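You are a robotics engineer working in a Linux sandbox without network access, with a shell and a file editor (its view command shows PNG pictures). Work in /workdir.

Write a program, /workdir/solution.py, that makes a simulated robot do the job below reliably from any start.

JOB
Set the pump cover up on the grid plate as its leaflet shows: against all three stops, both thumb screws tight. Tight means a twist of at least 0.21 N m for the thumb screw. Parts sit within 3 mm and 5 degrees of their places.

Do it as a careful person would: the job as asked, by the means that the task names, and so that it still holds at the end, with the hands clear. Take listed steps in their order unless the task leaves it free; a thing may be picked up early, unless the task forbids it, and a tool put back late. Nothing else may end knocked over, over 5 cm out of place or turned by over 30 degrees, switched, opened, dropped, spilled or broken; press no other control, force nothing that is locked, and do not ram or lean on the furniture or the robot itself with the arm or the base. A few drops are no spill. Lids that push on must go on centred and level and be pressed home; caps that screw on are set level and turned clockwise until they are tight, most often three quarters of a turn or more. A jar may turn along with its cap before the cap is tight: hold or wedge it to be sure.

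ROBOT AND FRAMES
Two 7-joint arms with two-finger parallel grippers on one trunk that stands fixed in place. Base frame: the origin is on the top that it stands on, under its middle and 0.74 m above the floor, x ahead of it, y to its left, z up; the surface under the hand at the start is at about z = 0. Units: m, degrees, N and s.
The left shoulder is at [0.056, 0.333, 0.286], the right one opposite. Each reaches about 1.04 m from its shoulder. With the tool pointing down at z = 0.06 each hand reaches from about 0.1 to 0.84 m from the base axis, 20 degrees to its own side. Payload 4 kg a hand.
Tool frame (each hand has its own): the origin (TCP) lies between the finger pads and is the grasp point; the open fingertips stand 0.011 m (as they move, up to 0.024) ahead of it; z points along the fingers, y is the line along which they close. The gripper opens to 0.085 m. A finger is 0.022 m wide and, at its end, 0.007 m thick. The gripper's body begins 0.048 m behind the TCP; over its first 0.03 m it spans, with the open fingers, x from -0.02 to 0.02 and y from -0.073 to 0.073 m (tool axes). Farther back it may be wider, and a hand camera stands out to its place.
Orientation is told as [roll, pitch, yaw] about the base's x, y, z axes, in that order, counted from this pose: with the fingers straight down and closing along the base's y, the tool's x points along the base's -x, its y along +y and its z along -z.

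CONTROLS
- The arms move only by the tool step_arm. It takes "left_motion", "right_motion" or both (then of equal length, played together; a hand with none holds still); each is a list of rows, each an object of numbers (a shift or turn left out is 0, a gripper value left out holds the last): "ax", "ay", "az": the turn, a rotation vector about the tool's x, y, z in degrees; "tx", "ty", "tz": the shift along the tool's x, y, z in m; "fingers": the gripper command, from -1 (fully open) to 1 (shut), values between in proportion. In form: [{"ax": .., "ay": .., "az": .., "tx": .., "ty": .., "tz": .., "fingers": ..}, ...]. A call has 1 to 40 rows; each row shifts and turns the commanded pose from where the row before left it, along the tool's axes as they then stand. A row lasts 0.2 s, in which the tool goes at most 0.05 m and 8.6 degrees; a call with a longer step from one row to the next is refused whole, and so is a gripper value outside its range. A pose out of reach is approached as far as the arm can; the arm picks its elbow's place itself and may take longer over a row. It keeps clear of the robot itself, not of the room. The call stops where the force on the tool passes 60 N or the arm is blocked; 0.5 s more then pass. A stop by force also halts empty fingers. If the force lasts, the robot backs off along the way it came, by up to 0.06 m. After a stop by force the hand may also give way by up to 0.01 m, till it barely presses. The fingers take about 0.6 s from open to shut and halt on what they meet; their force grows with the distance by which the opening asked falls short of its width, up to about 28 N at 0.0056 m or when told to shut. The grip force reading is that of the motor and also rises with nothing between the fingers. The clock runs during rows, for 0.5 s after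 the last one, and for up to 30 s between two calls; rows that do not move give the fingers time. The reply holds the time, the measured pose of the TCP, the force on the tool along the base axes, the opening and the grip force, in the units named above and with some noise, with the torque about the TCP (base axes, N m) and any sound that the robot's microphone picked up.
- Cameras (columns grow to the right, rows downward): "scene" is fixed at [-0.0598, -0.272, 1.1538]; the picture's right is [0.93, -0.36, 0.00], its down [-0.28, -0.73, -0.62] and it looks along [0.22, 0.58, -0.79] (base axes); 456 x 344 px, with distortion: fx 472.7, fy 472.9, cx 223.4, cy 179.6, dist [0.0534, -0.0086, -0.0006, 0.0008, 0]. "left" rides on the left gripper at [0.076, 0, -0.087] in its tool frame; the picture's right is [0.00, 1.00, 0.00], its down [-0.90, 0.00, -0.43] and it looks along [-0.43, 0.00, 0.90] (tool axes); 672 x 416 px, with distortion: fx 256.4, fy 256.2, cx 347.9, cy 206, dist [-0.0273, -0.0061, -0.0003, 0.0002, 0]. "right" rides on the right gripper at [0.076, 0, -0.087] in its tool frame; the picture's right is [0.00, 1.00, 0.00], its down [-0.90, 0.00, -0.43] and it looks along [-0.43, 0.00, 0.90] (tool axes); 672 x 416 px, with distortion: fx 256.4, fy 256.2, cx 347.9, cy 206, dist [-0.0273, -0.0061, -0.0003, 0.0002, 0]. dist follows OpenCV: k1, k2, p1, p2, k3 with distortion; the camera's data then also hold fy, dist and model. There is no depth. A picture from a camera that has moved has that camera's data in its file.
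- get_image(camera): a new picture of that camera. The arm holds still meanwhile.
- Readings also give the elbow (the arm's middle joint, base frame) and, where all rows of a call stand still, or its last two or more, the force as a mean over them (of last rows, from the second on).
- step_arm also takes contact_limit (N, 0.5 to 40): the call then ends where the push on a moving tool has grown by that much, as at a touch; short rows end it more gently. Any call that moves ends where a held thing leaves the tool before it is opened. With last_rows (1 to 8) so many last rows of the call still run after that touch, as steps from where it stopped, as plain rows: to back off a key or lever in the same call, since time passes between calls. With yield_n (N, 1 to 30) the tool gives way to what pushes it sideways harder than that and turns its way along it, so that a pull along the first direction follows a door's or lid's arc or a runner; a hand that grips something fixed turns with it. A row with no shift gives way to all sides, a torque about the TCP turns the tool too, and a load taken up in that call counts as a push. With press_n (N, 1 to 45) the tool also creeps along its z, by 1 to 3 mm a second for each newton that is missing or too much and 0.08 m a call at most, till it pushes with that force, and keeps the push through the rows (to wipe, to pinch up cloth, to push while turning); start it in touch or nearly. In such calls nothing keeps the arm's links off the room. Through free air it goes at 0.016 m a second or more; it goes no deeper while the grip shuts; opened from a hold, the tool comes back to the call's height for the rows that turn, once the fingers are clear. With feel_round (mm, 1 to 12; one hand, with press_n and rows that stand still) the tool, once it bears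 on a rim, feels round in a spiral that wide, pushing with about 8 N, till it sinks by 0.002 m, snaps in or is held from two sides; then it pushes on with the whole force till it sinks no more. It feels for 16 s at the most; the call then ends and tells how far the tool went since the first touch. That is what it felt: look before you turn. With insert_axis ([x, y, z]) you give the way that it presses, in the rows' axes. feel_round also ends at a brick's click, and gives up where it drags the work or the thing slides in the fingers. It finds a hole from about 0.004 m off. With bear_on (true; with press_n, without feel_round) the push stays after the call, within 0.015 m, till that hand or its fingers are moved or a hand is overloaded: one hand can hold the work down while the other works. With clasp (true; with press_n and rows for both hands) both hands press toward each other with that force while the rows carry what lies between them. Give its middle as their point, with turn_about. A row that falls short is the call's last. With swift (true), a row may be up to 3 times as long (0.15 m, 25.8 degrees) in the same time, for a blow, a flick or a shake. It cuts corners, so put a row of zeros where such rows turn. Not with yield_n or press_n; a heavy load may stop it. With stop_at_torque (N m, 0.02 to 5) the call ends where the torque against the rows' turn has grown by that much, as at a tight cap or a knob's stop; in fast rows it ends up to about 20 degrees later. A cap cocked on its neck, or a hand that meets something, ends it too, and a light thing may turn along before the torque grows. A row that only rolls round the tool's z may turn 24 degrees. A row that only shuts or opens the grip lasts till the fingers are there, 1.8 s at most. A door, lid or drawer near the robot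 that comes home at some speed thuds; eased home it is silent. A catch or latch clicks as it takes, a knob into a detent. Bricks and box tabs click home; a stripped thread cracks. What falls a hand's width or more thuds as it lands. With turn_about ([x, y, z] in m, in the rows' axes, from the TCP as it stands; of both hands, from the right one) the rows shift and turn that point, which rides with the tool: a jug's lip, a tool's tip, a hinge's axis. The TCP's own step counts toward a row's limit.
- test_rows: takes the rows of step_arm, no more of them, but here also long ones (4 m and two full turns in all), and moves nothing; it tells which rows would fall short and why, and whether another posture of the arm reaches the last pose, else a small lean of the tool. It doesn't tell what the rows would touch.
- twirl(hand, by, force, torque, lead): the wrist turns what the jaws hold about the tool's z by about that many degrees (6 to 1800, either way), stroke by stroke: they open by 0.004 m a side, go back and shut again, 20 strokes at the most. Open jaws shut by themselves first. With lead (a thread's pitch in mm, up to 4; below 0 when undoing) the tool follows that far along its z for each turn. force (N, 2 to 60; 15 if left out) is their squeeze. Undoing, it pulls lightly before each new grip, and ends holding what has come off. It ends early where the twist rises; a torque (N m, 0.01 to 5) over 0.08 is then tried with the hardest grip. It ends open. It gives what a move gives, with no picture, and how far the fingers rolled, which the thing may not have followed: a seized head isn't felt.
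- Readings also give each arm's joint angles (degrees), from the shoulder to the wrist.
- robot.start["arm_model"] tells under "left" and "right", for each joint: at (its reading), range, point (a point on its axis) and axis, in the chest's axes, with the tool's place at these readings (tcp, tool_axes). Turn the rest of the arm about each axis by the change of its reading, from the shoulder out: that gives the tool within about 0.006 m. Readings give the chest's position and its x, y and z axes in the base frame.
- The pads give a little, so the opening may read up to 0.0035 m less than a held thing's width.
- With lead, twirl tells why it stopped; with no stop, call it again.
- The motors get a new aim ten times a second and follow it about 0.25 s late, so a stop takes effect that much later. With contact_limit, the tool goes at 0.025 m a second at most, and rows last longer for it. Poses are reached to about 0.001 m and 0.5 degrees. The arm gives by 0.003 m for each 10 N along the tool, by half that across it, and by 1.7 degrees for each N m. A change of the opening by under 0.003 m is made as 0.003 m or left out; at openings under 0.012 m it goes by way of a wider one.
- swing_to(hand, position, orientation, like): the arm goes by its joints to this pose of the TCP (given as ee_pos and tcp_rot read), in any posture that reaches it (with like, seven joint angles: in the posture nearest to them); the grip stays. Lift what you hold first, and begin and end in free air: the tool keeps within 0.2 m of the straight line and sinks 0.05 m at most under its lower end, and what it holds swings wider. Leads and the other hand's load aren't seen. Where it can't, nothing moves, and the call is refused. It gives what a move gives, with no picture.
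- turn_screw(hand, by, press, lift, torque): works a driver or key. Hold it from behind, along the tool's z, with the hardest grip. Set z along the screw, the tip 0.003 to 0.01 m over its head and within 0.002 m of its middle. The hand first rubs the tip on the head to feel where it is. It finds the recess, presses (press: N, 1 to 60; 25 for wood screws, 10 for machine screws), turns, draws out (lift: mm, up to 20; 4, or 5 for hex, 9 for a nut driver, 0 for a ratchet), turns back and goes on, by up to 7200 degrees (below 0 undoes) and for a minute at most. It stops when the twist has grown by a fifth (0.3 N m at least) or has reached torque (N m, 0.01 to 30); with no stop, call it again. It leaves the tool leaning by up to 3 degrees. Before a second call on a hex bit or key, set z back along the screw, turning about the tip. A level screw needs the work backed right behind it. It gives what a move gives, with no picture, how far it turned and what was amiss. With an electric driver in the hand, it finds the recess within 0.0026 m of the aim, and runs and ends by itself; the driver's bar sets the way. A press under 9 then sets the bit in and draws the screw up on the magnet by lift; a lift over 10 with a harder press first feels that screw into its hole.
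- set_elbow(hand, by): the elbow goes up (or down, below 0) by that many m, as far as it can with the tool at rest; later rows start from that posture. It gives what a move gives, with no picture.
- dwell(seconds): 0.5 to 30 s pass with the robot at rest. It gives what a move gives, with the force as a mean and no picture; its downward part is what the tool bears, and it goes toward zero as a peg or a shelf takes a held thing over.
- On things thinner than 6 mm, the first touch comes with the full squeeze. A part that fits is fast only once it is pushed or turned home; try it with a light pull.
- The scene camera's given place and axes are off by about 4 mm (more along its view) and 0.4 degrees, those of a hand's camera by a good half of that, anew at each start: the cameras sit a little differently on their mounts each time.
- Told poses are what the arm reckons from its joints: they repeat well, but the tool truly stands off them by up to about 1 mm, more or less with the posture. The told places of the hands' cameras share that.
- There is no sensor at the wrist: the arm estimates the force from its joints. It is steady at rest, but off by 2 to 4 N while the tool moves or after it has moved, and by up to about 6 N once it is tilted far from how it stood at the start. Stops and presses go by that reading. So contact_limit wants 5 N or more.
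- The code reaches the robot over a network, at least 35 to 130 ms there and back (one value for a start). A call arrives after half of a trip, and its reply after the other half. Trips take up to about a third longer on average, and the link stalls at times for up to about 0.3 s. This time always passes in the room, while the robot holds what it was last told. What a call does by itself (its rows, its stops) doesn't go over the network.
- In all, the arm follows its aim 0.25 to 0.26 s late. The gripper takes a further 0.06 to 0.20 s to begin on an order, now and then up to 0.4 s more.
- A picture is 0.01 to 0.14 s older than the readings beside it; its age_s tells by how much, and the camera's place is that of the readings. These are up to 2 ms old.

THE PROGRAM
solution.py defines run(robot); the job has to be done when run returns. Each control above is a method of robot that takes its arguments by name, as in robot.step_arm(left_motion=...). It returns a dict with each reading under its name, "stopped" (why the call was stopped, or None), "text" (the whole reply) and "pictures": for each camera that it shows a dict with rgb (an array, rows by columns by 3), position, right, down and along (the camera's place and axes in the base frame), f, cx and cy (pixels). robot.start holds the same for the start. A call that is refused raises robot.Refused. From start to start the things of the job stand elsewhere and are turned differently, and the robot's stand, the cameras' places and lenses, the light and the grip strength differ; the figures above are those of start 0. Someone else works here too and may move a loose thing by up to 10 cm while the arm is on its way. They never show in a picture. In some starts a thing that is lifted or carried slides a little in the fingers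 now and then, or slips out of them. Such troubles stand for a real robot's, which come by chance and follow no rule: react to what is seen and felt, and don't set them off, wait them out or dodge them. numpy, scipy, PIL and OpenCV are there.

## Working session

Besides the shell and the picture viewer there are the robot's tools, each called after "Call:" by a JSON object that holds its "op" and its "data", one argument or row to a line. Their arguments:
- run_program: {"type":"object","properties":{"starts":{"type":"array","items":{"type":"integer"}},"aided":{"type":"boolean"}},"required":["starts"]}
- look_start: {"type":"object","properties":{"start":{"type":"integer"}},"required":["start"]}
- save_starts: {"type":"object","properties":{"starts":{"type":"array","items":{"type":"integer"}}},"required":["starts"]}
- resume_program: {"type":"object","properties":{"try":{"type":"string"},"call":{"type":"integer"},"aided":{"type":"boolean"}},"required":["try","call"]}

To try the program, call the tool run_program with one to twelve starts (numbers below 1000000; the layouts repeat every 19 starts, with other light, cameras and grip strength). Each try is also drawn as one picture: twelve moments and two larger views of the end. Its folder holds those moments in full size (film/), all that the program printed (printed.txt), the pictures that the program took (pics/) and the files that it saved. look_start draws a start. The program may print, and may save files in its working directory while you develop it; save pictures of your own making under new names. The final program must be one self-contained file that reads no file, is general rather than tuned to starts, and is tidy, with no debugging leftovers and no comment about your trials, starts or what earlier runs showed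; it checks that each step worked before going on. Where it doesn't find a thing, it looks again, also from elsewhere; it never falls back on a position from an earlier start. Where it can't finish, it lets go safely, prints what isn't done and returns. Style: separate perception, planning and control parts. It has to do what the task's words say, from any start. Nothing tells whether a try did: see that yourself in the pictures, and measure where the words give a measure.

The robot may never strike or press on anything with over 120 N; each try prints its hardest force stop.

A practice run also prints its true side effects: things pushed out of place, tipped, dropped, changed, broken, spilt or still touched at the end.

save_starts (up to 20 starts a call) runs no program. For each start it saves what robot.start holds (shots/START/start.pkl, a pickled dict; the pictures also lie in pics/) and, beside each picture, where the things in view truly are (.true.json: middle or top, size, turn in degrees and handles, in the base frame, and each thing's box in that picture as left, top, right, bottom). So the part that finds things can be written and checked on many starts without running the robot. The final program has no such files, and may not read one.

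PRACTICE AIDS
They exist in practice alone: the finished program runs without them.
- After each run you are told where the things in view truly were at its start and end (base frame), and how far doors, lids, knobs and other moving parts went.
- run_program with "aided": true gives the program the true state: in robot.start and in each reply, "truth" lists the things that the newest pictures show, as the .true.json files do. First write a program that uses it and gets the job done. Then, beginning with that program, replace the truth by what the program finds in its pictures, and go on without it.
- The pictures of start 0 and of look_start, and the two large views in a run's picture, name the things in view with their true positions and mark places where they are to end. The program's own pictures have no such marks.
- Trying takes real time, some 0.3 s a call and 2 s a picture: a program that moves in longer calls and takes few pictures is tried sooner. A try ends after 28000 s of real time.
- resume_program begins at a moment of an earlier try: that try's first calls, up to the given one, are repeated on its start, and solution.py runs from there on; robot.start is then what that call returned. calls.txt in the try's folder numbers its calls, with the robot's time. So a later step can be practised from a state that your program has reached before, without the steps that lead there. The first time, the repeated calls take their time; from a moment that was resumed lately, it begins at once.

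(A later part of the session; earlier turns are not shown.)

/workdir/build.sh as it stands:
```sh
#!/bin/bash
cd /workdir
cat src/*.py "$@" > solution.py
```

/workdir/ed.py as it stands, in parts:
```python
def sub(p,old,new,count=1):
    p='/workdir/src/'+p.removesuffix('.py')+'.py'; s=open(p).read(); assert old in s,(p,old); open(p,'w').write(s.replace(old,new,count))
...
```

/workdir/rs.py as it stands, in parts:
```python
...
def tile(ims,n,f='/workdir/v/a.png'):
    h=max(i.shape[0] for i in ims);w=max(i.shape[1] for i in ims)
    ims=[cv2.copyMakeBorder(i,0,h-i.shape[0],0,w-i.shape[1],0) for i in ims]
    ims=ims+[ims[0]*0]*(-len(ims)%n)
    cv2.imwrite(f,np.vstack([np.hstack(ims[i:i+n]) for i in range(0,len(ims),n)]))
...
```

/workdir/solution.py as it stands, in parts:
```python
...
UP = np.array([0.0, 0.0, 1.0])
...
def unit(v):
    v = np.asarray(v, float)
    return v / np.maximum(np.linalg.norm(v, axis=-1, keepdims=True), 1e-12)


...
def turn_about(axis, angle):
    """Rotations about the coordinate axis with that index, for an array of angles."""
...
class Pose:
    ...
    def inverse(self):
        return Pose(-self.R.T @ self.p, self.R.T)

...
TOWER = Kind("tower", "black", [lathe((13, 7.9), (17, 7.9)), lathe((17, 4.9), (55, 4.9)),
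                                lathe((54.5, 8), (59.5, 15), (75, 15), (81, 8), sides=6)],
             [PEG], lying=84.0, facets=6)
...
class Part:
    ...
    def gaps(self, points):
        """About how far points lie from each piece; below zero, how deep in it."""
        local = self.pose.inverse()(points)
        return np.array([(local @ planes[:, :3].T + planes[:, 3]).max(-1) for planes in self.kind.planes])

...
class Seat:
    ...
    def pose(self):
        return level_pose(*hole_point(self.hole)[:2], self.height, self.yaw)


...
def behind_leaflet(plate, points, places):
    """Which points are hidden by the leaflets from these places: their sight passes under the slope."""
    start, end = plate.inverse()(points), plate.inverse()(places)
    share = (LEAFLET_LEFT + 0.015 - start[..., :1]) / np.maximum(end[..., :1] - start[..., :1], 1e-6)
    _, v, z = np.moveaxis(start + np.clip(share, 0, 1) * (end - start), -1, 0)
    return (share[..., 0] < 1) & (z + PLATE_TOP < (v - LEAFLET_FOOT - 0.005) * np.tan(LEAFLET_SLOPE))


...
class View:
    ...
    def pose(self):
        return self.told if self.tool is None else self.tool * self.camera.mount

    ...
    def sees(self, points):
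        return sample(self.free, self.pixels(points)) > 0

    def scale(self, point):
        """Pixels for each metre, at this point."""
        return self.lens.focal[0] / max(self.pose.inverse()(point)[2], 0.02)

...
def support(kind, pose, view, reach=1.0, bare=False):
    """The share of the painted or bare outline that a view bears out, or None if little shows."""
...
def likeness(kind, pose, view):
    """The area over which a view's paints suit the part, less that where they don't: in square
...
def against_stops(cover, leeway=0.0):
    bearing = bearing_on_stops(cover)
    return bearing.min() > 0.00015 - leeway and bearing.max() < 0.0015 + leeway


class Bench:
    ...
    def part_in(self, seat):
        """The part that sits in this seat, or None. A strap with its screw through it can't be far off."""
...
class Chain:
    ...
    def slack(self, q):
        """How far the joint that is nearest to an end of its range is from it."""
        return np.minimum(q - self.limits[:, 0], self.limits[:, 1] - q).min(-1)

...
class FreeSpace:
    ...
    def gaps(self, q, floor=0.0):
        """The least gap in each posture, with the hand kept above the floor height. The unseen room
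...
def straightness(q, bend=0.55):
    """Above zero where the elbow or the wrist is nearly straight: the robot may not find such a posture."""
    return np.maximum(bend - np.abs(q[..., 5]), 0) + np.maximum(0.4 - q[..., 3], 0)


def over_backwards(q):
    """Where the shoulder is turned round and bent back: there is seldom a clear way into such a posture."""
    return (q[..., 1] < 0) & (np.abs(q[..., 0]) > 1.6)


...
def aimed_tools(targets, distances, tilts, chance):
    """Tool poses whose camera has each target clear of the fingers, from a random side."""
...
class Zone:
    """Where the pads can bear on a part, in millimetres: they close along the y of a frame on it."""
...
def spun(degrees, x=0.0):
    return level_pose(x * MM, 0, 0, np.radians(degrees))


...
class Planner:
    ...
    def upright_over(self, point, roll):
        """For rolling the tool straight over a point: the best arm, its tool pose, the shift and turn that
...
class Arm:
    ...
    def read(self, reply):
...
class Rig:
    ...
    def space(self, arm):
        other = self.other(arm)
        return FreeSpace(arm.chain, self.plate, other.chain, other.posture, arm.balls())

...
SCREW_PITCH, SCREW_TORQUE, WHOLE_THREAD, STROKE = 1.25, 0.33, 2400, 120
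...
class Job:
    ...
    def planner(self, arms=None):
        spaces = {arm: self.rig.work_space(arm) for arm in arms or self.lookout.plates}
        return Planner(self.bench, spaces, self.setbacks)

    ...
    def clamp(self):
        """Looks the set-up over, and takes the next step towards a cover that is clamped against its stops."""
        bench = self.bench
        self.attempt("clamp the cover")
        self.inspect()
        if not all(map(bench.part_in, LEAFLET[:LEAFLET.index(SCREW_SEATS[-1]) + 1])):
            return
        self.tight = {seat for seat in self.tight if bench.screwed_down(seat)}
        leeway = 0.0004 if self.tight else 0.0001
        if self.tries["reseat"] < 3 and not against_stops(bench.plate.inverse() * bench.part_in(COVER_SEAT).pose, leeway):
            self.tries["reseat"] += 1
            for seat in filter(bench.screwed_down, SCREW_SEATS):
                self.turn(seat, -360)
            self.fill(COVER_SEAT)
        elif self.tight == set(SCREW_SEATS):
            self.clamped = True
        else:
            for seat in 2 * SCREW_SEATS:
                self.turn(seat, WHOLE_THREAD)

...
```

```bash
cd /workdir && cat src/34_views.py src/36_holds.py; cat src/*.py | awk 'length>120{print NR": "length": "$0}'; cat ed.py
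```

```text
# ======================================================================================
# Planning: where to look from, and where to wait
# ======================================================================================

FEW_SWIVELS = np.radians([-75, -50, -25, 0, 25, 50, 75])


def strain(chain, q):
    """A cost for postures that are awkward, or near the end of a joint's range."""
    return 4.0 * np.maximum(0.35 - chain.slack(q), 0) + 8.0 * straightness(q) + over_backwards(q)


def nearest_postures(space, now, p, R, swivels=FEW_SWIVELS):
    """For each tool pose that the arm can hold at travelling height, its cheapest posture."""
    q, index = space.chain.postures(p, R, swivels)
    cost = travel(now, q) + strain(space.chain, q)
    clear = np.flatnonzero(space.gaps(q, TRAVEL_FLOOR) > 0.018) if len(q) else index
    order = clear[np.argsort(cost[clear])]
    best = order[np.sort(np.unique(index[order], return_index=True)[1])]
    return q[best], index[best], cost[best]


def parking_postures(space, now):
    """Postures with the hand high over the arm's own side, the cheapest first."""
    y = space.chain.base[1]
    poses = [((x, y * side, z), turn_about(1, -pitch) @ TOOL_DOWN @ turn_about(2, roll))
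             for x, side, z in ((.36, 1, .6), (.42, .95, .68), (.36, 1.2, .6))
             for pitch in np.radians([20, 40, 60]) for roll in np.radians(range(0, 360, 30))]
    p, R = (np.array(column) for column in zip(*poses))
    return nearest_postures(space, now, p, R, np.radians([-30, -15, 0, 15, 30]))[0]


def easy_postures(space, p, R, floor):
    """All postures for these tool poses that are well clear of everything, and of their joints' ends."""
    q, _ = space.chain.postures(p, R, FEW_SWIVELS)
    return q[(space.gaps(q, floor) > 0.018) & (space.chain.slack(q) > 0.1) & (straightness(q) == 0) & ~over_backwards(q)]


def aimed_tools(targets, distances, tilts, chance):
    """Tool poses whose camera has each target clear of the fingers, from a random side."""
    count = len(targets)
    frames = (turn_about(2, chance.uniform(-np.pi, np.pi, count)) @ turn_about(0, np.pi - tilts)
              @ turn_about(2, chance.uniform(-np.pi, np.pi, count)))
    places = targets - frames[..., 2] * distances[:, None]
    R = frames @ turn_about(0, -0.25) @ CAMERA_IN_TOOL.R.T
    return places - R @ CAMERA_IN_TOOL.p, R


def sight_of(space, camera, q, points, opening=FULL_OPENING):
    """For each posture, which points its camera sees past the robot, and where it stands."""
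    joints, _, R = space.chain.forward(q)
    places, frames = joints[:, -1] + R @ CAMERA_IN_TOOL.p, R @ CAMERA_IN_TOOL.R
    lines = points - places[:, None]
    pixels = camera.lens.pixels(lines @ frames)
    size = np.array(camera.lens.shape[::-1])
    seen = (sample(camera.beside_hand(opening), pixels) > 0) & ((pixels > 20) & (pixels < size - 20)).all(-1)
    seen &= ~behind_leaflet(space.plate, points, places[:, None])
    lengths = np.linalg.norm(lines, axis=-1)
    blockers = np.concatenate([space.fixed, space.column])
    blockers = blockers[blockers[:, 2] < 0.5]
    for i in range(len(q)):
        offsets = blockers[:, :3] - places[i]
        along = np.clip(lines[i] @ offsets.T / lengths[i, :, None], 0, lengths[i, :, None])
        seen[i] &= ((offsets ** 2).sum(1) - along ** 2 > blockers[:, 3] ** 2).all(1)
    return seen, places


def coverage(points, places, seen, earlier):
    """How much views from these places add to what earlier (place, seen) views gave each point."""
    lines = places[:, None] - points
    distance = np.linalg.norm(lines, axis=-1)
    worth = seen * np.clip((0.56 - distance) / 0.2, 0, 1) * np.clip((lines[..., 2] / distance - 0.5) / 0.2, 0, 1)
    for place, gained in earlier:
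        apart = np.arccos(np.clip((unit(lines) * unit(place - points)).sum(-1), -1, 1))
        worth *= 1 - np.minimum(gained * 2, 1) * np.clip(1 - apart / 0.45, 0, 1)
    return worth


def survey_postures(space, camera, now, points, wanted, earlier, chance, most=10):
    """Postures from which the points are seen as often as wanted, from different sides."""
    count = 700
    targets = points[chance.integers(len(points), size=count)]
    tools = aimed_tools(targets, chance.uniform(0.24, 0.42, count), chance.uniform(0, 0.65, count), chance)
    q = easy_postures(space, *tools, TRAVEL_FLOOR + 0.03)
    q = q[np.argsort(travel(now, q) + chance.uniform(0, 3, len(q)))[:900]]
    seen, places = sight_of(space, camera, q, points)
    worth = coverage(points, places, seen, earlier)
    missing = np.maximum(wanted - sum(gained for _, gained in earlier), 0) * np.ones(len(points))
    chosen = []
    while len(chosen) < most and len(q):
        gain = (np.minimum(worth, missing) * missing / wanted).sum(1)
        best = np.argmax(gain / (1.5 + travel(now, q)))
        if gain[best] < 0.012 * len(points):
            break
        now, gained = q[best], worth[best].copy()
        chosen.append(now)
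        earlier.append((places[best], gained))
        missing = np.maximum(missing - gained, 0)
        worth = coverage(points, places, seen, earlier)
    return chosen


def plate_postures(space, now, plate, chance):
    """Postures that show the plate from near by, with the hand turned four different ways."""
    count = 600
    p, R = aimed_tools(np.tile(plate.p, (count, 1)), chance.uniform(.18, .25, count),
                       chance.uniform(0, .65, count), chance)
    q = easy_postures(space, p, R, TRAVEL_FLOOR)
    chosen = []
    while len(q) and len(chosen) < 4:
        now = q[travel(now, q).argmin()]
        chosen.append(now)
        q = q[space.chain.forward(q)[2][..., 1] @ space.chain.tool(now).R[:, 1] < 0.35]
    return chosen


def close_postures(space, camera, now, then, point, span, earlier, things, chance):
    """Postures on the way from now to then that show a point and this span round it from near by,
    past these things and from another side than the earlier places do; the best first."""
    count = 2000
    p, R = aimed_tools(np.tile(point, (count, 1)), chance.uniform(.17, .27, count), chance.uniform(0, .85, count), chance)
    lines = unit(p + R @ CAMERA_IN_TOOL.p - point)
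    fresh = np.all([lines @ unit(place - point) < np.cos(0.5) for place in earlier] + [np.ones(count, bool)], 0)
    order = np.flatnonzero(fresh)[np.argsort(-(R[fresh] * space.chain.tool(then).R).sum((1, 2)))]
    for some in (np.concatenate([order[:100], order[100::8]]), order):
        q, _, cost = nearest_postures(space, then, p[some], R[some])
        if len(q) >= 10:
            break
    if not len(q):
        return q
    seen, places = sight_of(space, camera, q, around(point, span))
    sight = point + unit(places - point) * np.arange(0.012, 0.13, 0.006)[:, None, None]
    for thing in things:
        if 0.008 < np.linalg.norm(thing.middle - point) < 0.2:
            cost += 2 * thing.covers(sight, 0.006).any(0)
    cost += 0.5 * travel(now, q) + 6 * np.linalg.norm(places - point, axis=1) + 6 * (1 - seen.mean(1))
    return q[np.argsort(cost)]


# ======================================================================================
# Planning: ways to hold a part, and room for the hand
# ======================================================================================

@dataclass(frozen=True, eq=False)
class Zone:
    """Where the pads can bear on a part, in millimetres: they close along the y of a frame on it."""
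    width: float
    zs: tuple
    xs: tuple = (0, 0)
    frame: Pose = ORIGIN
    cost: float = 0.0
    leans: tuple = tuple(range(-150, 151, 15))


def spun(degrees, x=0.0):
    return level_pose(x * MM, 0, 0, np.radians(degrees))


def endwise(low, high, zs=(-3, 3), xs=(-3, 3)):
    """The zone on two faces that lie across a round part's axis at these heights."""
    return Zone(high - low, zs, xs, Pose((low + high) / 2 * MM * UP, turn_about(0, np.pi / 2)), 2.0, (0,))


SLANTS = tuple(range(-60, 61, 15))
ZONES = {
    REST: [Zone(19.6, (13, 32)), Zone(7.4, (1, 12), cost=1.0), endwise(0, 33)],
    STOP: [Zone(15.8, (13, 48)), Zone(7.4, (1, 12), cost=1.5), endwise(0, 51)],
    POST: [Zone(17.8, (13, 40)), endwise(0, 52)],
    TOWER: [Zone(26, (59.5, 75), (-6, 6)), Zone(30, (59.5, 75), frame=spun(30), cost=1.0), Zone(9.8, (17, 54), cost=0.6)],
    SCREW: [Zone(28, (57, 68)), Zone(15.8, (46, 57), cost=0.5), Zone(7.6, (15, 46), cost=0.8),
            endwise(57, 69, (7, 14), (-6, 6))],
    STRAP: [Zone(20, (0, 11.8), (-30, 38), leans=SLANTS), Zone(20, (0, 11.8), (-38, 30), spun(180), leans=SLANTS)]
           + [Zone(71.7, (0, 11.8), (-8, 8), spun(spin, 4.05), 2.5, SLANTS) for spin in (90, 270)]
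           + [Zone(11.8, (-10, 10), (-34, 34), Pose(STRAP.middle, turn_about(0, np.pi / 2)) * spun(spin), 1.0, SLANTS)
              for spin in (0, 180)],
    COVER: [Zone(33.6, (12, 34), frame=spun(spin), cost=0.8 * (spin % 180 != 90), leans=SLANTS[1:-1])
            for spin in range(0, 360, 45)]}
STEEPEST = np.radians(62)
STAND_OFF = 0.08
PAD_HALF_WIDTH, PAD_LENGTH, PALM = 0.011, 0.037, -0.048


@dataclass(frozen=True, eq=False)
class Holds:
    """Places of the TCP in a part's frame that share one orientation and one opening."""
    width: float
    R: np.ndarray
    places: np.ndarray
    costs: np.ndarray


@lru_cache(maxsize=None)
def holds_of(kind):
    """The ways to hold a part so that the pads bear well on it and nothing else of the hand touches it."""
    families = []
    for zone, lean in ((zone, lean) for zone in ZONES[kind] for lean in zone.leans):
        R, width, tip = zone.frame.R @ tool_turn(0, np.radians(lean)), zone.width * MM, fingertip(zone.width * MM)
        contact = zone.frame([(x * MM, 0, z * MM) for x in np.arange(zone.xs[0], zone.xs[1] + 1, 2)
                              for z in np.arange(zone.zs[0], zone.zs[1] + .1, 1)])
        places = zone.frame([(x * MM, 0, z * MM) for x in np.arange(zone.xs[0] - 28, zone.xs[1] + 29, 2)
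                             for z in np.arange(zone.zs[0] - 29, zone.zs[1] + 29, 2)])
        x, _, z = np.moveaxis((contact - places[:, None]) @ R, -1, 0)
        depth = np.minimum(PAD_HALF_WIDTH - np.abs(x), np.minimum(tip - z, z - tip + PAD_LENGTH))
        length = np.max([np.where(depth > 0.001, a, -1).max(1) - np.where(depth > 0.001, a, 1).min(1)
                         for a in (x, z)], 0)
        depth = depth.max(1)
        good = (length > 0.0055) & (depth > 0.003)
        places, length, depth = places[good], length[good], depth[good]
        x, y, z = np.moveaxis((kind.some_skin(2500) - places[:, None]) @ R, -1, 0)
        between = (((np.abs(x) < PAD_HALF_WIDTH + 0.002) & (z < tip + 0.002))
                   | ((np.abs(x) < 0.022) & (z < tip - PAD_LENGTH + 0.001)))
        good = ~(between & ((np.abs(y) > width / 2 + 0.0006) | (z < PALM + 0.004))).any(1)
        costs = zone.cost + 0.008 / (length + 0.001) + 0.004 / depth + 0.7 * (kind.flat and lean != 0)
        if kind is STRAP:
            costs += 15 * np.abs(places[:, 0] - 0.024)
        if good.any():
            families.append(Holds(width, R, places[good], costs[good]))
    return families


def spins_of(kind, pose):
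    """The poses that look the same as this one; for a round part, a ring of them."""
    R = pose.R
    if kind is STRAP and tilt_of(pose) > 30:
        return [pose, centred(kind, pose(kind.middle), R @ turn_about(0, np.pi))]
    if not kind.facets:
        across = level_across(pose) if 15 < tilt_of(pose) < 165 else unit(np.cross(pose.axis, [1.0, 0.0, 0.0]))
        R = np.column_stack([np.cross(across, pose.axis), across, pose.axis])
    count = kind.facets or 24
    return [Pose(pose.p, R @ turn_about(2, 2 * np.pi * i / count)) for i in range(count)]


class Clearance:
    """How far it is sideways from a point to the nearest thing that stands as high as it."""
    CELL, STEP, FAR = 0.001, 0.002, 0.1
    TIGHT = 0.0015

    def __init__(self, plate, points):
        corners = plate([BENCH_LOW - 0.03, BENCH_HIGH + [0.13, 0.03, 0]])[:, :2]
        self.low = np.array([*corners.min(0), -self.STEP])
        self.size = np.array([self.CELL, self.CELL, self.STEP])
        self.shape = np.array([*np.ptp(corners, axis=0) / self.CELL, 55], int)
        ground = self.low + flat_grid(*(np.arange(count) + 0.5 for count in self.shape[:2]), 1) * self.size
        heights = np.minimum(room_heights(plate, ground), 1).astype(np.float32)
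        np.maximum.at(heights, self.cells(points)[:2], points[:, 2].astype(np.float32))
        heights = cv2.morphologyEx(heights, cv2.MORPH_CLOSE, np.ones((3, 3), np.uint8))
        self.room = np.zeros(self.shape[[2, 0, 1]], np.uint8)
        for level in range(1, self.shape[2]):
            free = (heights < (level - 1) * self.STEP + 0.0005).astype(np.uint8)
            self.room[level] = 2 * np.minimum(cv2.distanceTransform(free, cv2.DIST_L2, 5), self.FAR / self.CELL)

    def cells(self, points):
        index = np.clip((points - self.low) / self.size, 0, self.shape - 1).astype(np.int32)
        return index[..., 0], index[..., 1], index[..., 2]

    def beside(self, points):
        i, j, level = self.cells(points)
        return (self.room[level, i, j] - 1.0) * self.CELL / 2

    def for_hand(self, width, R, places, margin=0.0, coarseness=1):
        """The room round a hand that is just open enough for this width, at each place."""
        points, gaps = hand_skin(width + 2 * self.TIGHT, coarseness)
        points = points @ R.T - (gaps[:, None] + margin) * UP
        points = points[np.argsort(points[:, 2])]
        room = self.beside(places[:, None] + points[:8]).min(1)
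        points = points[points[:, 2] + places[:, 2].min() < self.shape[2] * self.STEP]
        alive = room >= self.TIGHT
        if len(points) and alive.any():
            room[alive] = self.beside(places[alive, None] + points).min(1)
        return room

    def cost(self, width, R, places, exact):
        """What the lack of room costs at each place; infinite where the hand does not fit."""
        room = self.for_hand(width, R, places, coarseness=1 if exact else 4)
        fits = room >= self.TIGHT
        if exact and fits.any() and R[2, 2] > -0.98:
            for back in (STAND_OFF / 3, STAND_OFF):
                room[fits] = np.minimum(room, self.for_hand(width, R, places - back * R[:, 2]))[fits]
            fits = room >= self.TIGHT
        cost = np.where(fits, 0.008 / (np.maximum(room, 0) + self.TIGHT), np.inf)
        if fits.any():
            cost[fits] += 0.5 * (self.for_hand(width, R, places[fits], 0.002, coarseness=4) < self.TIGHT)
        return cost

    def opening(self, width, tool):
        """The opening that leaves as much room inside the fingers as outside them."""
        room = self.for_hand(width, tool.R, tool.p[None])[0]
        return width + 2 * float(np.clip((self.TIGHT + room) / 2, 0.002, 0.008))
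39: 125:     return np.degrees([np.arctan2(R[2, 1], R[2, 2]), -np.arcsin(R[2, 0].clip(-1, 1)), np.arctan2(R[1, 0], R[0, 0])]).tolist()
427: 122:         screens = [piece for thing in near for piece, gaps in zip(thing.pieces, thing.gaps(lines)) if gaps.min() < -0.001]
949: 126:     turns = [turn_about(2, yaw) @ turn_about(1, tilt) for yaw in np.radians(range(0, ends, 30)) for tilt in np.radians(tilts)]
1033: 126:         return (support(kind, pose, view) or 0.0) + 0.5 * likeness(kind, pose, view)[1] - 10 * moved - 0.1 * bool(swing), pose
1226: 128:         if (view.sees(points) & ~behind_leaflet(self.plate, points, view.pose.p)).mean() < 0.9 or view.scale(part.middle) < 750:
1322: 124:         out, above = (unit(v - along * (v * along).sum(-1, keepdims=True)) for v in (points[..., 3, :] - self.shoulder, UP))
1655: 121:     return q[(space.gaps(q, floor) > 0.018) & (space.chain.slack(q) > 0.1) & (straightness(q) == 0) & ~over_backwards(q)]
1740: 122:     p, R = aimed_tools(np.tile(point, (count, 1)), chance.uniform(.17, .27, count), chance.uniform(0, .85, count), chance)
1788: 122:     TOWER: [Zone(26, (59.5, 75), (-6, 6)), Zone(30, (59.5, 75), frame=spun(30), cost=1.0), Zone(9.8, (17, 54), cost=0.6)],
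2901: 123:         stance = self.planner().upright_over(self.bench.plate(seat.pose(grip * UP)), np.radians(STROKE) * np.sign(degrees))
2919: 122:         if self.tries["reseat"] < 3 and not against_stops(bench.plate.inverse() * bench.part_in(COVER_SEAT).pose, leeway):
def sub(p,old,new,count=1):
    p='/workdir/src/'+p.removesuffix('.py')+'.py'; s=open(p).read(); assert old in s,(p,old); open(p,'w').write(s.replace(old,new,count))
def between(p,a,b,new):
    p='/workdir/src/'+p.removesuffix('.py')+'.py'; s=open(p).read(); i=s.index(a); j=s.index(b,i) if b else len(s); open(p,'w').write(s[:i]+new+s[j:])
def add(p,new): open('/workdir/src/'+p,'a').write(new)
```

```bash
cd /workdir && cat > /tmp/e.py <<'E'
from ed import *
sub('00_head','''    return np.degrees([np.arctan2(R[2, 1], R[2, 2]), -np.arcsin(R[2, 0].clip(-1, 1)), np.arctan2(R[1, 0], R[0, 0])]).tolist()
''','''    angles = np.arctan2(R[2, 1], R[2, 2]), -np.arcsin(R[2, 0].clip(-1, 1)), np.arctan2(R[1, 0], R[0, 0])
    return np.degrees(angles).tolist()
''')
sub('20_view','''        screens = [piece for thing in near for piece, gaps in zip(thing.pieces, thing.gaps(lines)) if gaps.min() < -0.001]
''','''        screens = [piece for thing in near for piece, gaps in zip(thing.pieces, thing.gaps(lines))
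                   if gaps.min() < -0.001]
''')
sub('22_parts','''    turns = [turn_about(2, yaw) @ turn_about(1, tilt) for yaw in np.radians(range(0, ends, 30)) for tilt in np.radians(tilts)]
''','''    turns = [turn_about(2, yaw) @ turn_about(1, tilt)
             for yaw in np.radians(range(0, ends, 30)) for tilt in np.radians(tilts)]
''')
sub('22_parts','''        return (support(kind, pose, view) or 0.0) + 0.5 * likeness(kind, pose, view)[1] - 10 * moved - 0.1 * bool(swing), pose
''','''        borne_out = (support(kind, pose, view) or 0.0) + 0.5 * likeness(kind, pose, view)[1]
        return borne_out - 10 * moved - 0.1 * bool(swing), pose
''')
sub('26_bench','''        if (view.sees(points) & ~behind_leaflet(self.plate, points, view.pose.p)).mean() < 0.9 or view.scale(part.middle) < 750:
''','''        in_sight = view.sees(points) & ~behind_leaflet(self.plate, points, view.pose.p)
        if in_sight.mean() < 0.9 or view.scale(part.middle) < 750:
''')
sub('30_arm','''        out, above = (unit(v - along * (v * along).sum(-1, keepdims=True)) for v in (points[..., 3, :] - self.shoulder, UP))
''','''        out, above = (unit(v - along * (v * along).sum(-1, keepdims=True))
                      for v in (points[..., 3, :] - self.shoulder, UP))
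''')
sub('34_views','''    return q[(space.gaps(q, floor) > 0.018) & (space.chain.slack(q) > 0.1) & (straightness(q) == 0) & ~over_backwards(q)]
''','''    clear = (space.gaps(q, floor) > 0.018) & (space.chain.slack(q) > 0.1)
    return q[clear & (straightness(q) == 0) & ~over_backwards(q)]
''')
sub('34_views','''    p, R = aimed_tools(np.tile(point, (count, 1)), chance.uniform(.17, .27, count), chance.uniform(0, .85, count), chance)
''','''    p, R = aimed_tools(np.tile(point, (count, 1)), chance.uniform(.17, .27, count),
                       chance.uniform(0, .85, count), chance)
''')
sub('36_holds','''    TOWER: [Zone(26, (59.5, 75), (-6, 6)), Zone(30, (59.5, 75), frame=spun(30), cost=1.0), Zone(9.8, (17, 54), cost=0.6)],
''','''    TOWER: [Zone(26, (59.5, 75), (-6, 6)), Zone(30, (59.5, 75), frame=spun(30), cost=1.0),
            Zone(9.8, (17, 54), cost=0.6)],
''')
sub('54_job','''        stance = self.planner().upright_over(self.bench.plate(seat.pose(grip * UP)), np.radians(STROKE) * np.sign(degrees))
''','''        head = self.bench.plate(seat.pose(grip * UP))
        stance = self.planner().upright_over(head, np.radians(STROKE) * np.sign(degrees))
''')
sub('54_job','''        leeway = 0.0004 if self.tight else 0.0001
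        if self.tries["reseat"] < 3 and not against_stops(bench.plate.inverse() * bench.part_in(COVER_SEAT).pose, leeway):
''','''        cover, leeway = bench.plate.inverse() * bench.part_in(COVER_SEAT).pose, 0.0004 if self.tight else 0.0001
        if self.tries["reseat"] < 3 and not against_stops(cover, leeway):
''')
E
PYTHONPATH=. python /tmp/e.py && cat src/*.py | awk 'length>120{print NR": "length}'; ./build.sh && python - <<'E'
import ast,re,collections
s=open('/workdir/solution.py').read(); t=ast.parse(s)
names=collections.Counter(re.findall(r'[A-Za-z_]\w*',s))
defs=[]
for n in ast.walk(t):
    if isinstance(n,(ast.FunctionDef,ast.ClassDef)): defs.append(n.name)
    if isinstance(n,ast.Name) and isinstance(n.ctx,ast.Store): defs.append(n.id)
    if isinstance(n,ast.Attribute) and isinstance(n.ctx,ast.Store): defs.append(n.attr)
    if isinstance(n,ast.alias): defs.append(n.name)
    if isinstance(n,ast.arg): defs.append(n.arg)
print([d for d in set(defs) if names[d]<2])
# unused args / locals
for f in ast.walk(t):
    if isinstance(f,ast.FunctionDef):
        loads={n.id for n in ast.walk(f) if isinstance(n,ast.Name) and isinstance(n.ctx,ast.Load)}
        st={n.id for n in ast.walk(f) if isinstance(n,ast.Name) and isinstance(n.ctx,ast.Store)}|{a.arg for a in f.args.args}
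        u=[x for x in st-loads if x not in('_','self')]
        if u: print(f.name,u)
E
rm -rf src_023; cp -r src src_023
```

```text
['run', '__mul__', '__str__', '__call__', 'numpy']
```

Call:
{"op": "run_program", "data": {
  "starts": [35,75]
}}

```text
start 35: the program ran to its end; ended at 1833 s after 760 calls; force stops 0; side effects: none; picture: runs/023_start35/film.png
truly, at the start (base frame, m): blue rest middle [0.463, 0.37, 0.017], turned -41.0 degrees; blue rest middle [0.191, 0.179, 0.017], turned -35.0 degrees; blue rest middle [0.474, 0.313, 0.017], turned 101.0 degrees; red stop middle [0.095, 0.19, 0.026], turned 8.0 degrees; red stop middle [0.328, 0.215, 0.026], turned -147.0 degrees; red stop middle [0.35, 0.203, 0.008], turned 117.0 degrees; cast pump cover middle [0.457, -0.009, 0.017], turned -21.0 degrees; green heel post middle [0.219, -0.146, 0.026], turned -169.0 degrees; target tower middle [0.366, 0.235, 0.022], turned 23.0 degrees; clamp strap middle [0.45, 0.188, 0.006], turned 128.0 degrees; green heel post middle [0.216, 0.056, 0.026], turned 84.0 degrees; target tower middle [0.197, 0.016, 0.041], turned 10.0 degrees; clamp strap middle [0.191, 0.104, 0.006], turned 65.0 degrees; thumb screw middle [0.156, -0.057, 0.01], turned 77.0 degrees; thumb screw middle [0.4, -0.196, 0.039], turned -83.0 degrees; rest and stop holder middle [0.323, 0.29, 0.01], turned -90.0 degrees
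truly, at the end (base frame, m): blue rest middle [0.283, 0.1, 0.019], turned -52.0 degrees; red stop middle [0.343, 0.131, 0.029], turned -35.0 degrees; red stop middle [0.373, 0.1, 0.029], turned -154.0 degrees; red stop middle [0.374, 0.04, 0.029], turned -140.0 degrees; cast pump cover middle [0.318, 0.072, 0.053], turned -90.0 degrees; green heel post middle [0.313, 0.16, 0.029], turned -82.0 degrees; target tower middle [0.373, -0.02, 0.044], turned -150.0 degrees; clamp strap middle [0.312, 0.007, 0.05], turned -89.0 degrees; green heel post middle [0.313, -0.02, 0.029], turned 80.0 degrees; target tower middle [0.373, 0.16, 0.044], turned 30.0 degrees; clamp strap middle [0.313, 0.134, 0.05], turned 89.0 degrees; thumb screw middle [0.313, 0.01, 0.045], turned 43.0 degrees; thumb screw middle [0.313, 0.13, 0.045], turned -73.0 degrees
Setback: the heel post is not in the fingers as it should be.
Setback: a thumb screw did not stay where it was put.
The pump cover is set up.

start 75: the program ran to its end; ended at 1748 s after 739 calls; force stops 0; side effects: none; picture: runs/023_start75/film.png
truly, at the start (base frame, m): blue rest middle [0.342, 0.268, 0.017], turned 167.0 degrees; blue rest middle [0.138, -0.057, 0.017], turned -16.0 degrees; blue rest middle [0.106, 0.043, 0.017], turned 1.0 degrees; red stop middle [0.076, 0.086, 0.026], turned -112.0 degrees; red stop middle [0.164, 0.399, 0.026], turned -128.0 degrees; red stop middle [0.356, 0.224, 0.026], turned 45.0 degrees; cast pump cover middle [0.363, 0.039, 0.017], turned -96.0 degrees; green heel post middle [0.42, -0.1, 0.026], turned 127.0 degrees; target tower middle [0.311, 0.188, 0.041], turned 66.0 degrees; clamp strap middle [0.378, 0.411, 0.006], turned 3.0 degrees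; green heel post middle [0.122, 0.116, 0.026], turned 102.0 degrees; target tower middle [0.336, -0.103, 0.041], turned -12.0 degrees; clamp strap middle [0.268, -0.062, 0.006], turned -2.0 degrees; thumb screw middle [0.107, -0.134, 0.039], turned -102.0 degrees; thumb screw middle [0.333, -0.171, 0.01], turned 4.0 degrees; set-up leaflet middle [0.542, 0.07, 0.133], turned -90.0 degrees
truly, at the end (base frame, m): red stop middle [0.243, 0.131, 0.029], turned -143.0 degrees; red stop middle [0.273, 0.04, 0.029], turned -98.0 degrees; red stop middle [0.273, 0.1, 0.029], turned 14.0 degrees; cast pump cover middle [0.218, 0.072, 0.053], turned -90.0 degrees; green heel post middle [0.213, -0.019, 0.029], turned 52.0 degrees; target tower middle [0.273, 0.16, 0.044], turned 90.0 degrees; clamp strap middle [0.214, 0.006, 0.05], turned -90.0 degrees; green heel post middle [0.213, 0.16, 0.029], turned 72.0 degrees; target tower middle [0.273, -0.02, 0.044], turned 30.0 degrees; clamp strap middle [0.213, 0.134, 0.05], turned 90.0 degrees; thumb screw middle [0.213, 0.13, 0.045], turned -80.0 degrees; thumb screw middle [0.213, 0.01, 0.045], turned 22.0 degrees
Setback: a thumb screw did not stay where it was put.
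The pump cover is set up.
```

View /workdir/runs/023_start35/film.png

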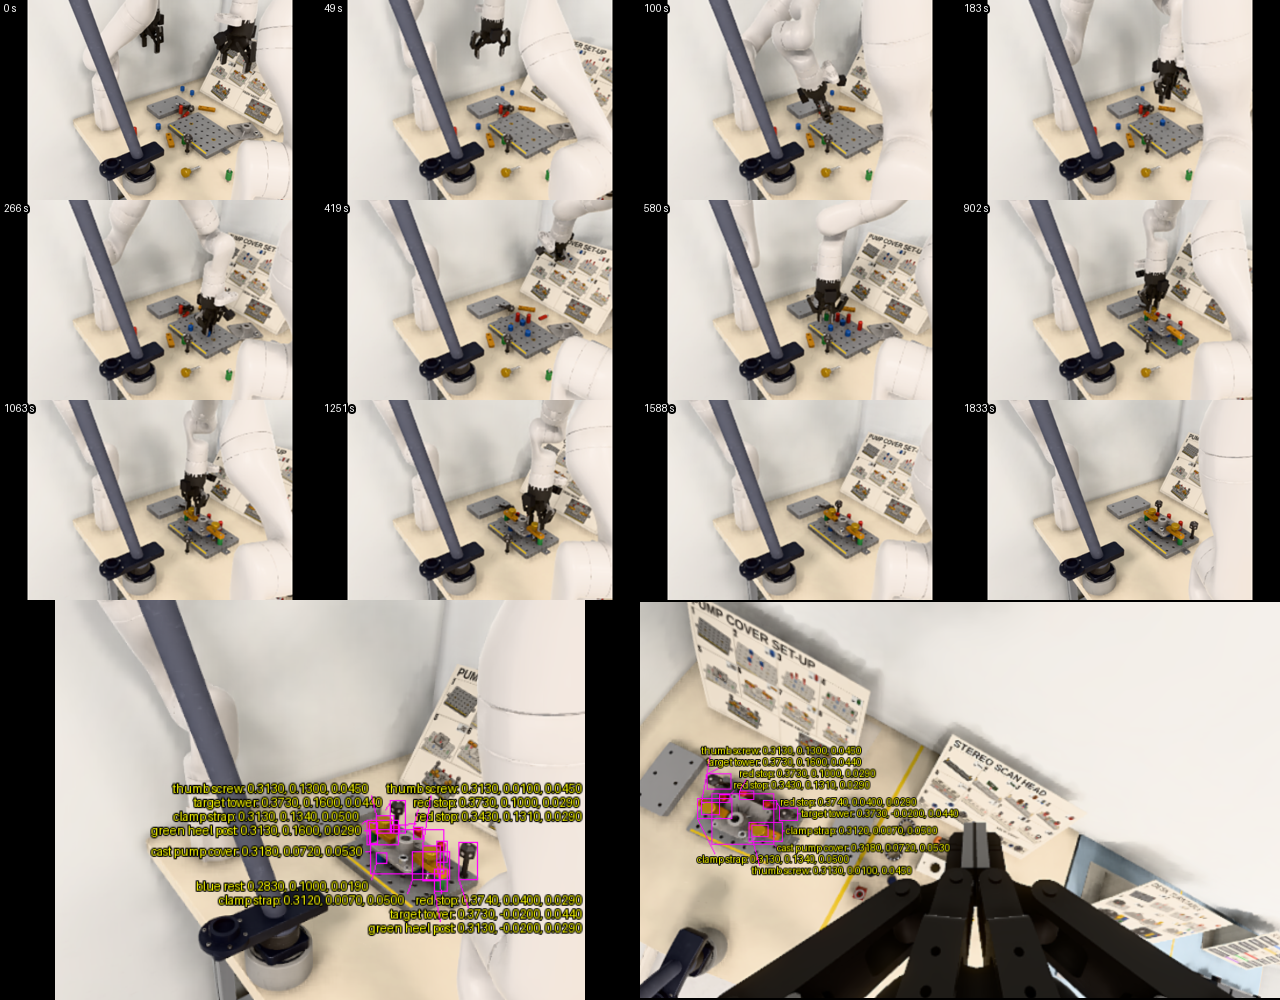

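```bash
cd /workdir; ls runs/023_start35; cat runs/023_start35/printed.txt; tail -30 runs/023_start35/calls.txt | cut -c1-200; grep -h "did not stay" runs/02[01]*/trace.txt | sort | uniq -c; grep -l "did not stay" runs/021*/trace.txt
```

```text
calls.txt
film
film.png
pics
printed.txt
solution.py
Setback: the heel post is not in the fingers as it should be.
Setback: a thumb screw did not stay where it was put.
The pump cover is set up.
731 1775.9 s get_image
732 1776.8 s step_arm
733 1779.1 s swing_to
734 1780.0 s step_arm
735 1780.1 s get_image
736 1783.0 s step_arm
737 1783.8 s step_arm
738 1789.9 s step_arm
739 1791.2 s step_arm
740 1791.3 s get_image
741 1793.8 s step_arm
742 1795.1 s step_arm
743 1796.6 s swing_to
744 1797.9 s step_arm
745 1798.0 s get_image
746 1799.1 s step_arm
747 1803.0 s step_arm
748 1804.2 s step_arm
749 1806.1 s step_arm
750 1806.2 s get_image
751 1807.7 s step_arm
752 1810.2 s swing_to
753 1810.3 s get_image
754 1812.9 s swing_to
755 1813.0 s get_image
756 1816.7 s swing_to
757 1816.8 s get_image
758 1819.4 s swing_to
759 1819.6 s get_image
760 1833.0 s swing_to
      1 PRINT Setback: a heel post did not stay where it was put.
      1 PRINT Setback: a rest did not stay where it was put.
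      4 PRINT Setback: a thumb screw did not stay where it was put.
runs/021_start45/trace.txt
runs/021_start47/trace.txt
runs/021_start49/trace.txt
runs/021_start56/trace.txt
```

```bash
cd /workdir && for r in 45 47 49 56; do echo "=== $r"; grep -B14 -A4 "did not stay" runs/021_start$r/trace.txt | grep -v "img \|swing" | cut -c1-230; done | head -150
```

```text
=== 45
[in_hand 0.0s] d[0.2, 0.3, 0.1] r[-0.1, -0.0, 0.5] like 0.89 agree 0.77
  #518 step_ l t1037 9 [3.7, -0.0, -29.8]  {'contact_limit': 16.0} -> [314.7, 305.6, 118.3] [-0.1, 6.9, -35.8] F[-1.0, 0.0, -1.0] o27.9
  #519 step_ l t1038 2 [5.4, -0.2, -41.0]   -> [314.5, 305.6, 159.2] [-0.1, 6.9, -35.8] F[-1.0, -0.0, -1.0] o27.9
  #521 step_ l t1043 2 [-19.3, -0.0, 53.2]   -> [142.8, 584.8, 92.6] [0.2, 20.0, 30.7] F[0.0, 0.0, -2.0] o27.9
[in_hand 0.1s] d[-0.1, 0.0, 0.2] r[-0.0, 0.0, 0.0] like 1.03 agree 0.83
  #523 step_ l t1044 1 [-4.0, -0.0, 11.1]   -> [142.8, 585.1, 81.3] [0.2, 20.0, 30.6] F[-1.0, 1.0, -1.0] o27.9
  #524 step_ l t1052 35 [-17.3, -0.0, 48.0]  {'contact_limit': 7.0} -> [142.4, 585.2, 31.2] [0.2, 20.1, 30.7] F[-0.0, -0.0, -0.0] o27.9 STOP stopped in row 35 (left hand): the force on the tool changed by as much as was asked; the
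  #525 step_ l t1053 1 [0.0, 0.0, 0.0] [-0.04]  -> [142.3, 585.1, 31.1] [0.2, 20.1, 30.7] F[-0.0, -0.0, -1.0] o44.1
  #526 step_ l t1054 6 [0.0, 0.0, -80.0]   -> [165.8, 599.7, 106.4] [0.3, 20.0, 30.7] F[-0.0, 0.0, -1.0] o44.1
[still_there 0.0s] thumb screw NONE
PRINT Setback: a thumb screw did not stay where it was put.
  #528 step_ l t1056 2 [12.1, 0.9, -33.1]   -> [165.8, 600.1, 142.2] [0.3, 20.0, 30.7] F[-0.0, 1.0, -1.0] o44.1
=== 47
[in_hand 0.0s] d[-0.5, 0.1, -0.2] r[0.0, -0.0, -0.0] like 1.06 agree 0.59
  #252 step_ l t505 9 [-0.0, 0.0, -30.0]  {'contact_limit': 16.0} -> [357.1, 555.2, 58.0] [0.0, -0.1, -111.2] F[-2.0, 0.0, -1.0] o18.1
  #253 step_ l t507 3 [-0.5, 0.0, -89.4]   -> [356.7, 554.7, 146.8] [0.0, -0.1, -111.2] F[1.0, -2.0, 0.0] o18.1
  #255 step_ l t515 3 [0.1, -0.0, 84.6]   -> [36.3, 659.5, 62.1] [0.2, -0.1, -179.9] F[-2.0, 1.0, 1.0] o18.1
[in_hand 0.1s] d[-0.0, 0.3, 0.1] r[-0.0, -0.0, 0.0] like 1.03 agree 0.86
  #257 step_ l t516 1 [0.0, -0.3, 11.9]   -> [35.8, 659.9, 49.7] [0.2, -0.1, -179.9] F[-2.0, 0.0, 2.0] o18.1
  #258 step_ l t520 16 [0.0, 0.0, 23.0]  {'contact_limit': 7.0} -> [35.8, 660.1, 28.0] [0.1, -0.1, -179.9] F[-2.0, 1.0, 3.0] o18.1 STOP stopped in row 16 (left hand): the force on the tool changed by as much as was asked; the comm
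  #259 step_ l t521 1 [0.0, 0.0, 0.0] [0.2]  -> [35.8, 660.1, 27.9] [0.1, -0.1, -179.9] F[-2.0, 1.0, 3.0] o34.4
  #260 step_ l t523 6 [0.0, -0.0, -80.0]   -> [35.4, 660.1, 107.7] [0.1, -0.2, -179.9] F[-3.0, -1.0, -0.0] o34.4
[still_there 0.0s] heel post NONE
PRINT Setback: a heel post did not stay where it was put.
  #262 step_ l t525 2 [-0.6, 0.2, -36.2]   -> [35.6, 659.7, 144.1] [0.1, -0.2, -179.9] F[-2.0, -0.0, 1.0] o34.4
=== 49
[in_hand 0.0s] d[-0.0, 0.1, -0.0] r[-0.0, -0.0, 0.1] like -0.04 agree 0.39
  #486 step_ l t940 9 [-14.8, 5.2, -25.6]  {'contact_limit': 16.0} -> [242.9, -48.4, 78.3] [11.5, -29.4, 72.9] F[-0.0, -0.0, -1.0] o12.9
  #487 step_ l t941 3 [-43.1, 15.5, -75.8]   -> [242.9, -48.4, 166.4] [11.6, -29.4, 72.9] F[-0.0, 0.0, -1.0] o12.9
  #489 step_ l t944 2 [14.5, -9.8, 54.0]   -> [116.3, 98.4, 111.4] [10.4, -14.9, 87.5] F[-2.0, 1.0, -2.0] o12.9
[in_hand 0.1s] d[0.1, 0.1, 0.2] r[0.0, -0.0, -0.0] like 1.03 agree 0.91
  #491 step_ l t946 1 [2.3, -2.2, 11.8]   -> [116.3, 99.3, 99.3] [10.4, -14.8, 87.5] F[0.0, 1.0, -1.0] o12.9
  #492 step_ l t953 34 [13.0, -8.8, 48.5]  {'contact_limit': 7.0} -> [117.7, 98.7, 50.4] [10.4, -14.8, 87.5] F[1.0, 1.0, 1.0] o12.9 STOP stopped in row 34 (left hand): the force on the tool changed by as much as was asked; the com
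  #493 step_ l t954 1 [0.0, 0.0, 0.0] [0.34]  -> [117.6, 98.7, 50.4] [10.4, -14.8, 87.5] F[1.0, 2.0, 1.0] o27.7
  #494 step_ l t956 6 [0.0, 0.0, -80.0]   -> [132.2, 77.8, 126.7] [10.3, -14.7, 87.6] F[1.0, 0.0, 1.0] o27.7
[still_there 0.0s] thumb screw NONE
PRINT Setback: a thumb screw did not stay where it was put.
  #496 step_ l t957 1 [0.0, 0.0, 0.0] [-1.0]  -> [131.8, 77.7, 126.1] [10.4, -14.8, 87.5] F[1.0, 0.0, 1.0] o85.1
  #497 step_ l t959 1 [-2.9, 1.6, -11.9]   -> [131.7, 78.0, 138.6] [10.3, -14.8, 87.5] F[2.0, -2.0, -1.0] o85.1
=== 56
[in_hand 0.0s] d[-0.5, -0.1, -0.1] r[-0.0, 0.1, -0.1] like 0.90 agree 0.65
  #145 step_ r t328 9 [26.0, -0.0, -15.0]  {'contact_limit': 16.0} -> [-69.2, 159.2, 55.2] [0.1, 60.1, 0.1] F[-0.0, 1.0, 1.0] o19.4
  #146 step_ r t329 4 [78.0, 0.1, -45.2]   -> [-68.8, 158.6, 144.6] [0.0, 60.0, 0.1] F[1.0, 3.0, -0.0] o19.4
  #149 step_ r t342 3 [42.5, -0.0, 73.7]   -> [-71.6, 159.9, 61.4] [0.2, -30.0, 179.7] F[0.0, 1.0, 1.0] o19.4
[in_hand 0.1s] d[-0.8, 0.1, 0.7] r[0.0, 0.0, 0.0] like 0.75 agree 0.85
  #151 step_ r t343 1 [6.8, -0.1, 9.7]   -> [-70.7, 159.5, 49.5] [0.2, -30.0, 179.7] F[1.0, -0.0, 2.0] o19.4
  #152 step_ r t347 16 [11.5, -0.0, 19.9]  {'contact_limit': 7.0} -> [-70.4, 159.6, 28.1] [0.1, -29.9, 179.7] F[2.0, 1.0, 2.0] o19.4
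  #153 step_ r t348 1 [0.0, 0.0, 0.0] [0.16]  -> [-70.4, 159.3, 27.0] [0.1, -29.9, 179.7] F[2.0, 0.0, 0.0] o35.6
  #154 step_ r t350 6 [0.0, 0.0, -80.0]   -> [-30.2, 159.3, 96.9] [0.0, -29.9, 179.7] F[-1.0, 1.0, 0.0] o35.6
[still_there 0.0s] rest NONE
PRINT Setback: a rest did not stay where it was put.
  #156 step_ r t351 2 [-21.9, 0.1, -39.1]   -> [-29.9, 159.2, 141.8] [0.1, -29.8, 179.7] F[1.0, 0.0, -2.0] o35.6
--
[in_hand 0.0s] d[-0.8, -0.1, -0.3] r[0.0, -0.1, -0.1] like 0.79 agree 0.69
  #632 step_ r t1195 9 [23.0, 0.0, -19.3]  {'contact_limit': 16.0} -> [310.3, -148.8, 58.4] [0.0, 49.9, 135.6] F[-1.0, 1.0, -1.0] o27.4
  #633 step_ r t1196 3 [68.0, 0.1, -56.7]   -> [310.2, -149.2, 147.2] [0.0, 49.8, 135.6] F[-2.0, 0.0, -2.0] o27.4
  #636 step_ r t1206 2 [16.7, -0.0, 28.9]   -> [221.4, 18.3, 146.9] [0.1, -30.0, -135.2] F[-1.0, 2.0, 0.0] o27.4
[in_hand 0.2s] d[-1.4, 0.1, 1.3] r[-0.0, 0.0, 0.0] like 0.24 agree 0.35
  #638 step_ r t1207 1 [7.7, -0.5, 9.0]   -> [222.1, 20.3, 134.9] [0.2, -29.9, -135.2] F[2.0, 1.0, 0.0] o27.4
  #639 step_ r t1214 35 [25.5, -0.1, 44.2]  {'contact_limit': 7.0} -> [221.7, 18.9, 85.2] [0.1, -29.9, -135.2] F[1.0, 1.0, 4.0] o27.4
  #640 step_ r t1215 1 [0.0, 0.0, 0.0] [-0.04]  -> [221.5, 18.8, 84.1] [0.0, -29.9, -135.2] F[1.0, 2.0, 2.0] o44.3
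  #641 step_ r t1217 6 [0.0, 0.0, -80.0]   -> [249.8, 47.2, 153.2] [0.0, -29.8, -135.1] F[1.0, 1.0, -0.0] o44.3
[still_there 0.0s] thumb screw NONE
PRINT Setback: a thumb screw did not stay where it was put.
  #643 step_ r t1218 1 [0.0, 0.0, 0.0] [-1.0]  -> [249.7, 47.1, 152.9] [0.1, -29.9, -135.2] F[2.0, 1.0, -0.0] o85.3
```

```bash
cd /workdir && cat t34.py; cat /tmp/sc.py
```

```text
from rs import *
run=sys.argv[1]; ck=int(sys.argv[2]); job=job_at(run,ck); b=job.bench
V=views(run,job,*[int(a) for a in sys.argv[4:]])
c=b.plate(np.array(eval(sys.argv[3])))
ps=[p for p in b.parts if np.linalg.norm(p.middle-c)<.1]
tile([overlay(v,ps,centre=c,half=.06,size=480) for v in V],3)
import re,glob,collections,sys
O=collections.defaultdict(list)
for f in sorted(glob.glob(sys.argv[1] if len(sys.argv)>1 else 'runs/01[3-9]_*/trace.txt')):
    cur=None
    def flush():
        if cur and cur['k']=='thumb screw' and (cur['press'] or cur['out']): print(f.split('/')[1],cur['n'],cur['d'],'open',cur['o'],'press',cur['press'],cur['out'])
        if cur and cur['k']=='thumb screw': O['count'].append(0)
    n=0
    for l in open(f):
        m=re.match(r'  #(\d+)',l)
        if m: n=int(m.group(1))
        m=re.match(r'\[sighted.*?\] [lr] (.*?) (\(.*?) w(\d+) (lean \S+)',l)
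        if m: flush(); cur=dict(k=m.group(1),d=m.group(2)+' '+m.group(4),n=n,o=None,press=0,out='',w=int(m.group(3)))
        if l.startswith('== CK'): flush(); cur=None
        if cur:
            m=re.search(r'\[1\.0\]  ->.* o(\S+)',l)
            if m and cur['o'] is None: cur['o']=float(m.group(1)); O[(cur['k'],cur['w'])].append(cur['o'])
            if 'feel_round' in l and l.startswith('  #'): cur['press']+=1
            if l.startswith('PRINT Setback'): cur['out']=l[15:60].strip()
    flush()
for k,v in O.items():
    v.sort(); print(k,len(v),v[:4],v[len(v)//2],v[-5:])
```

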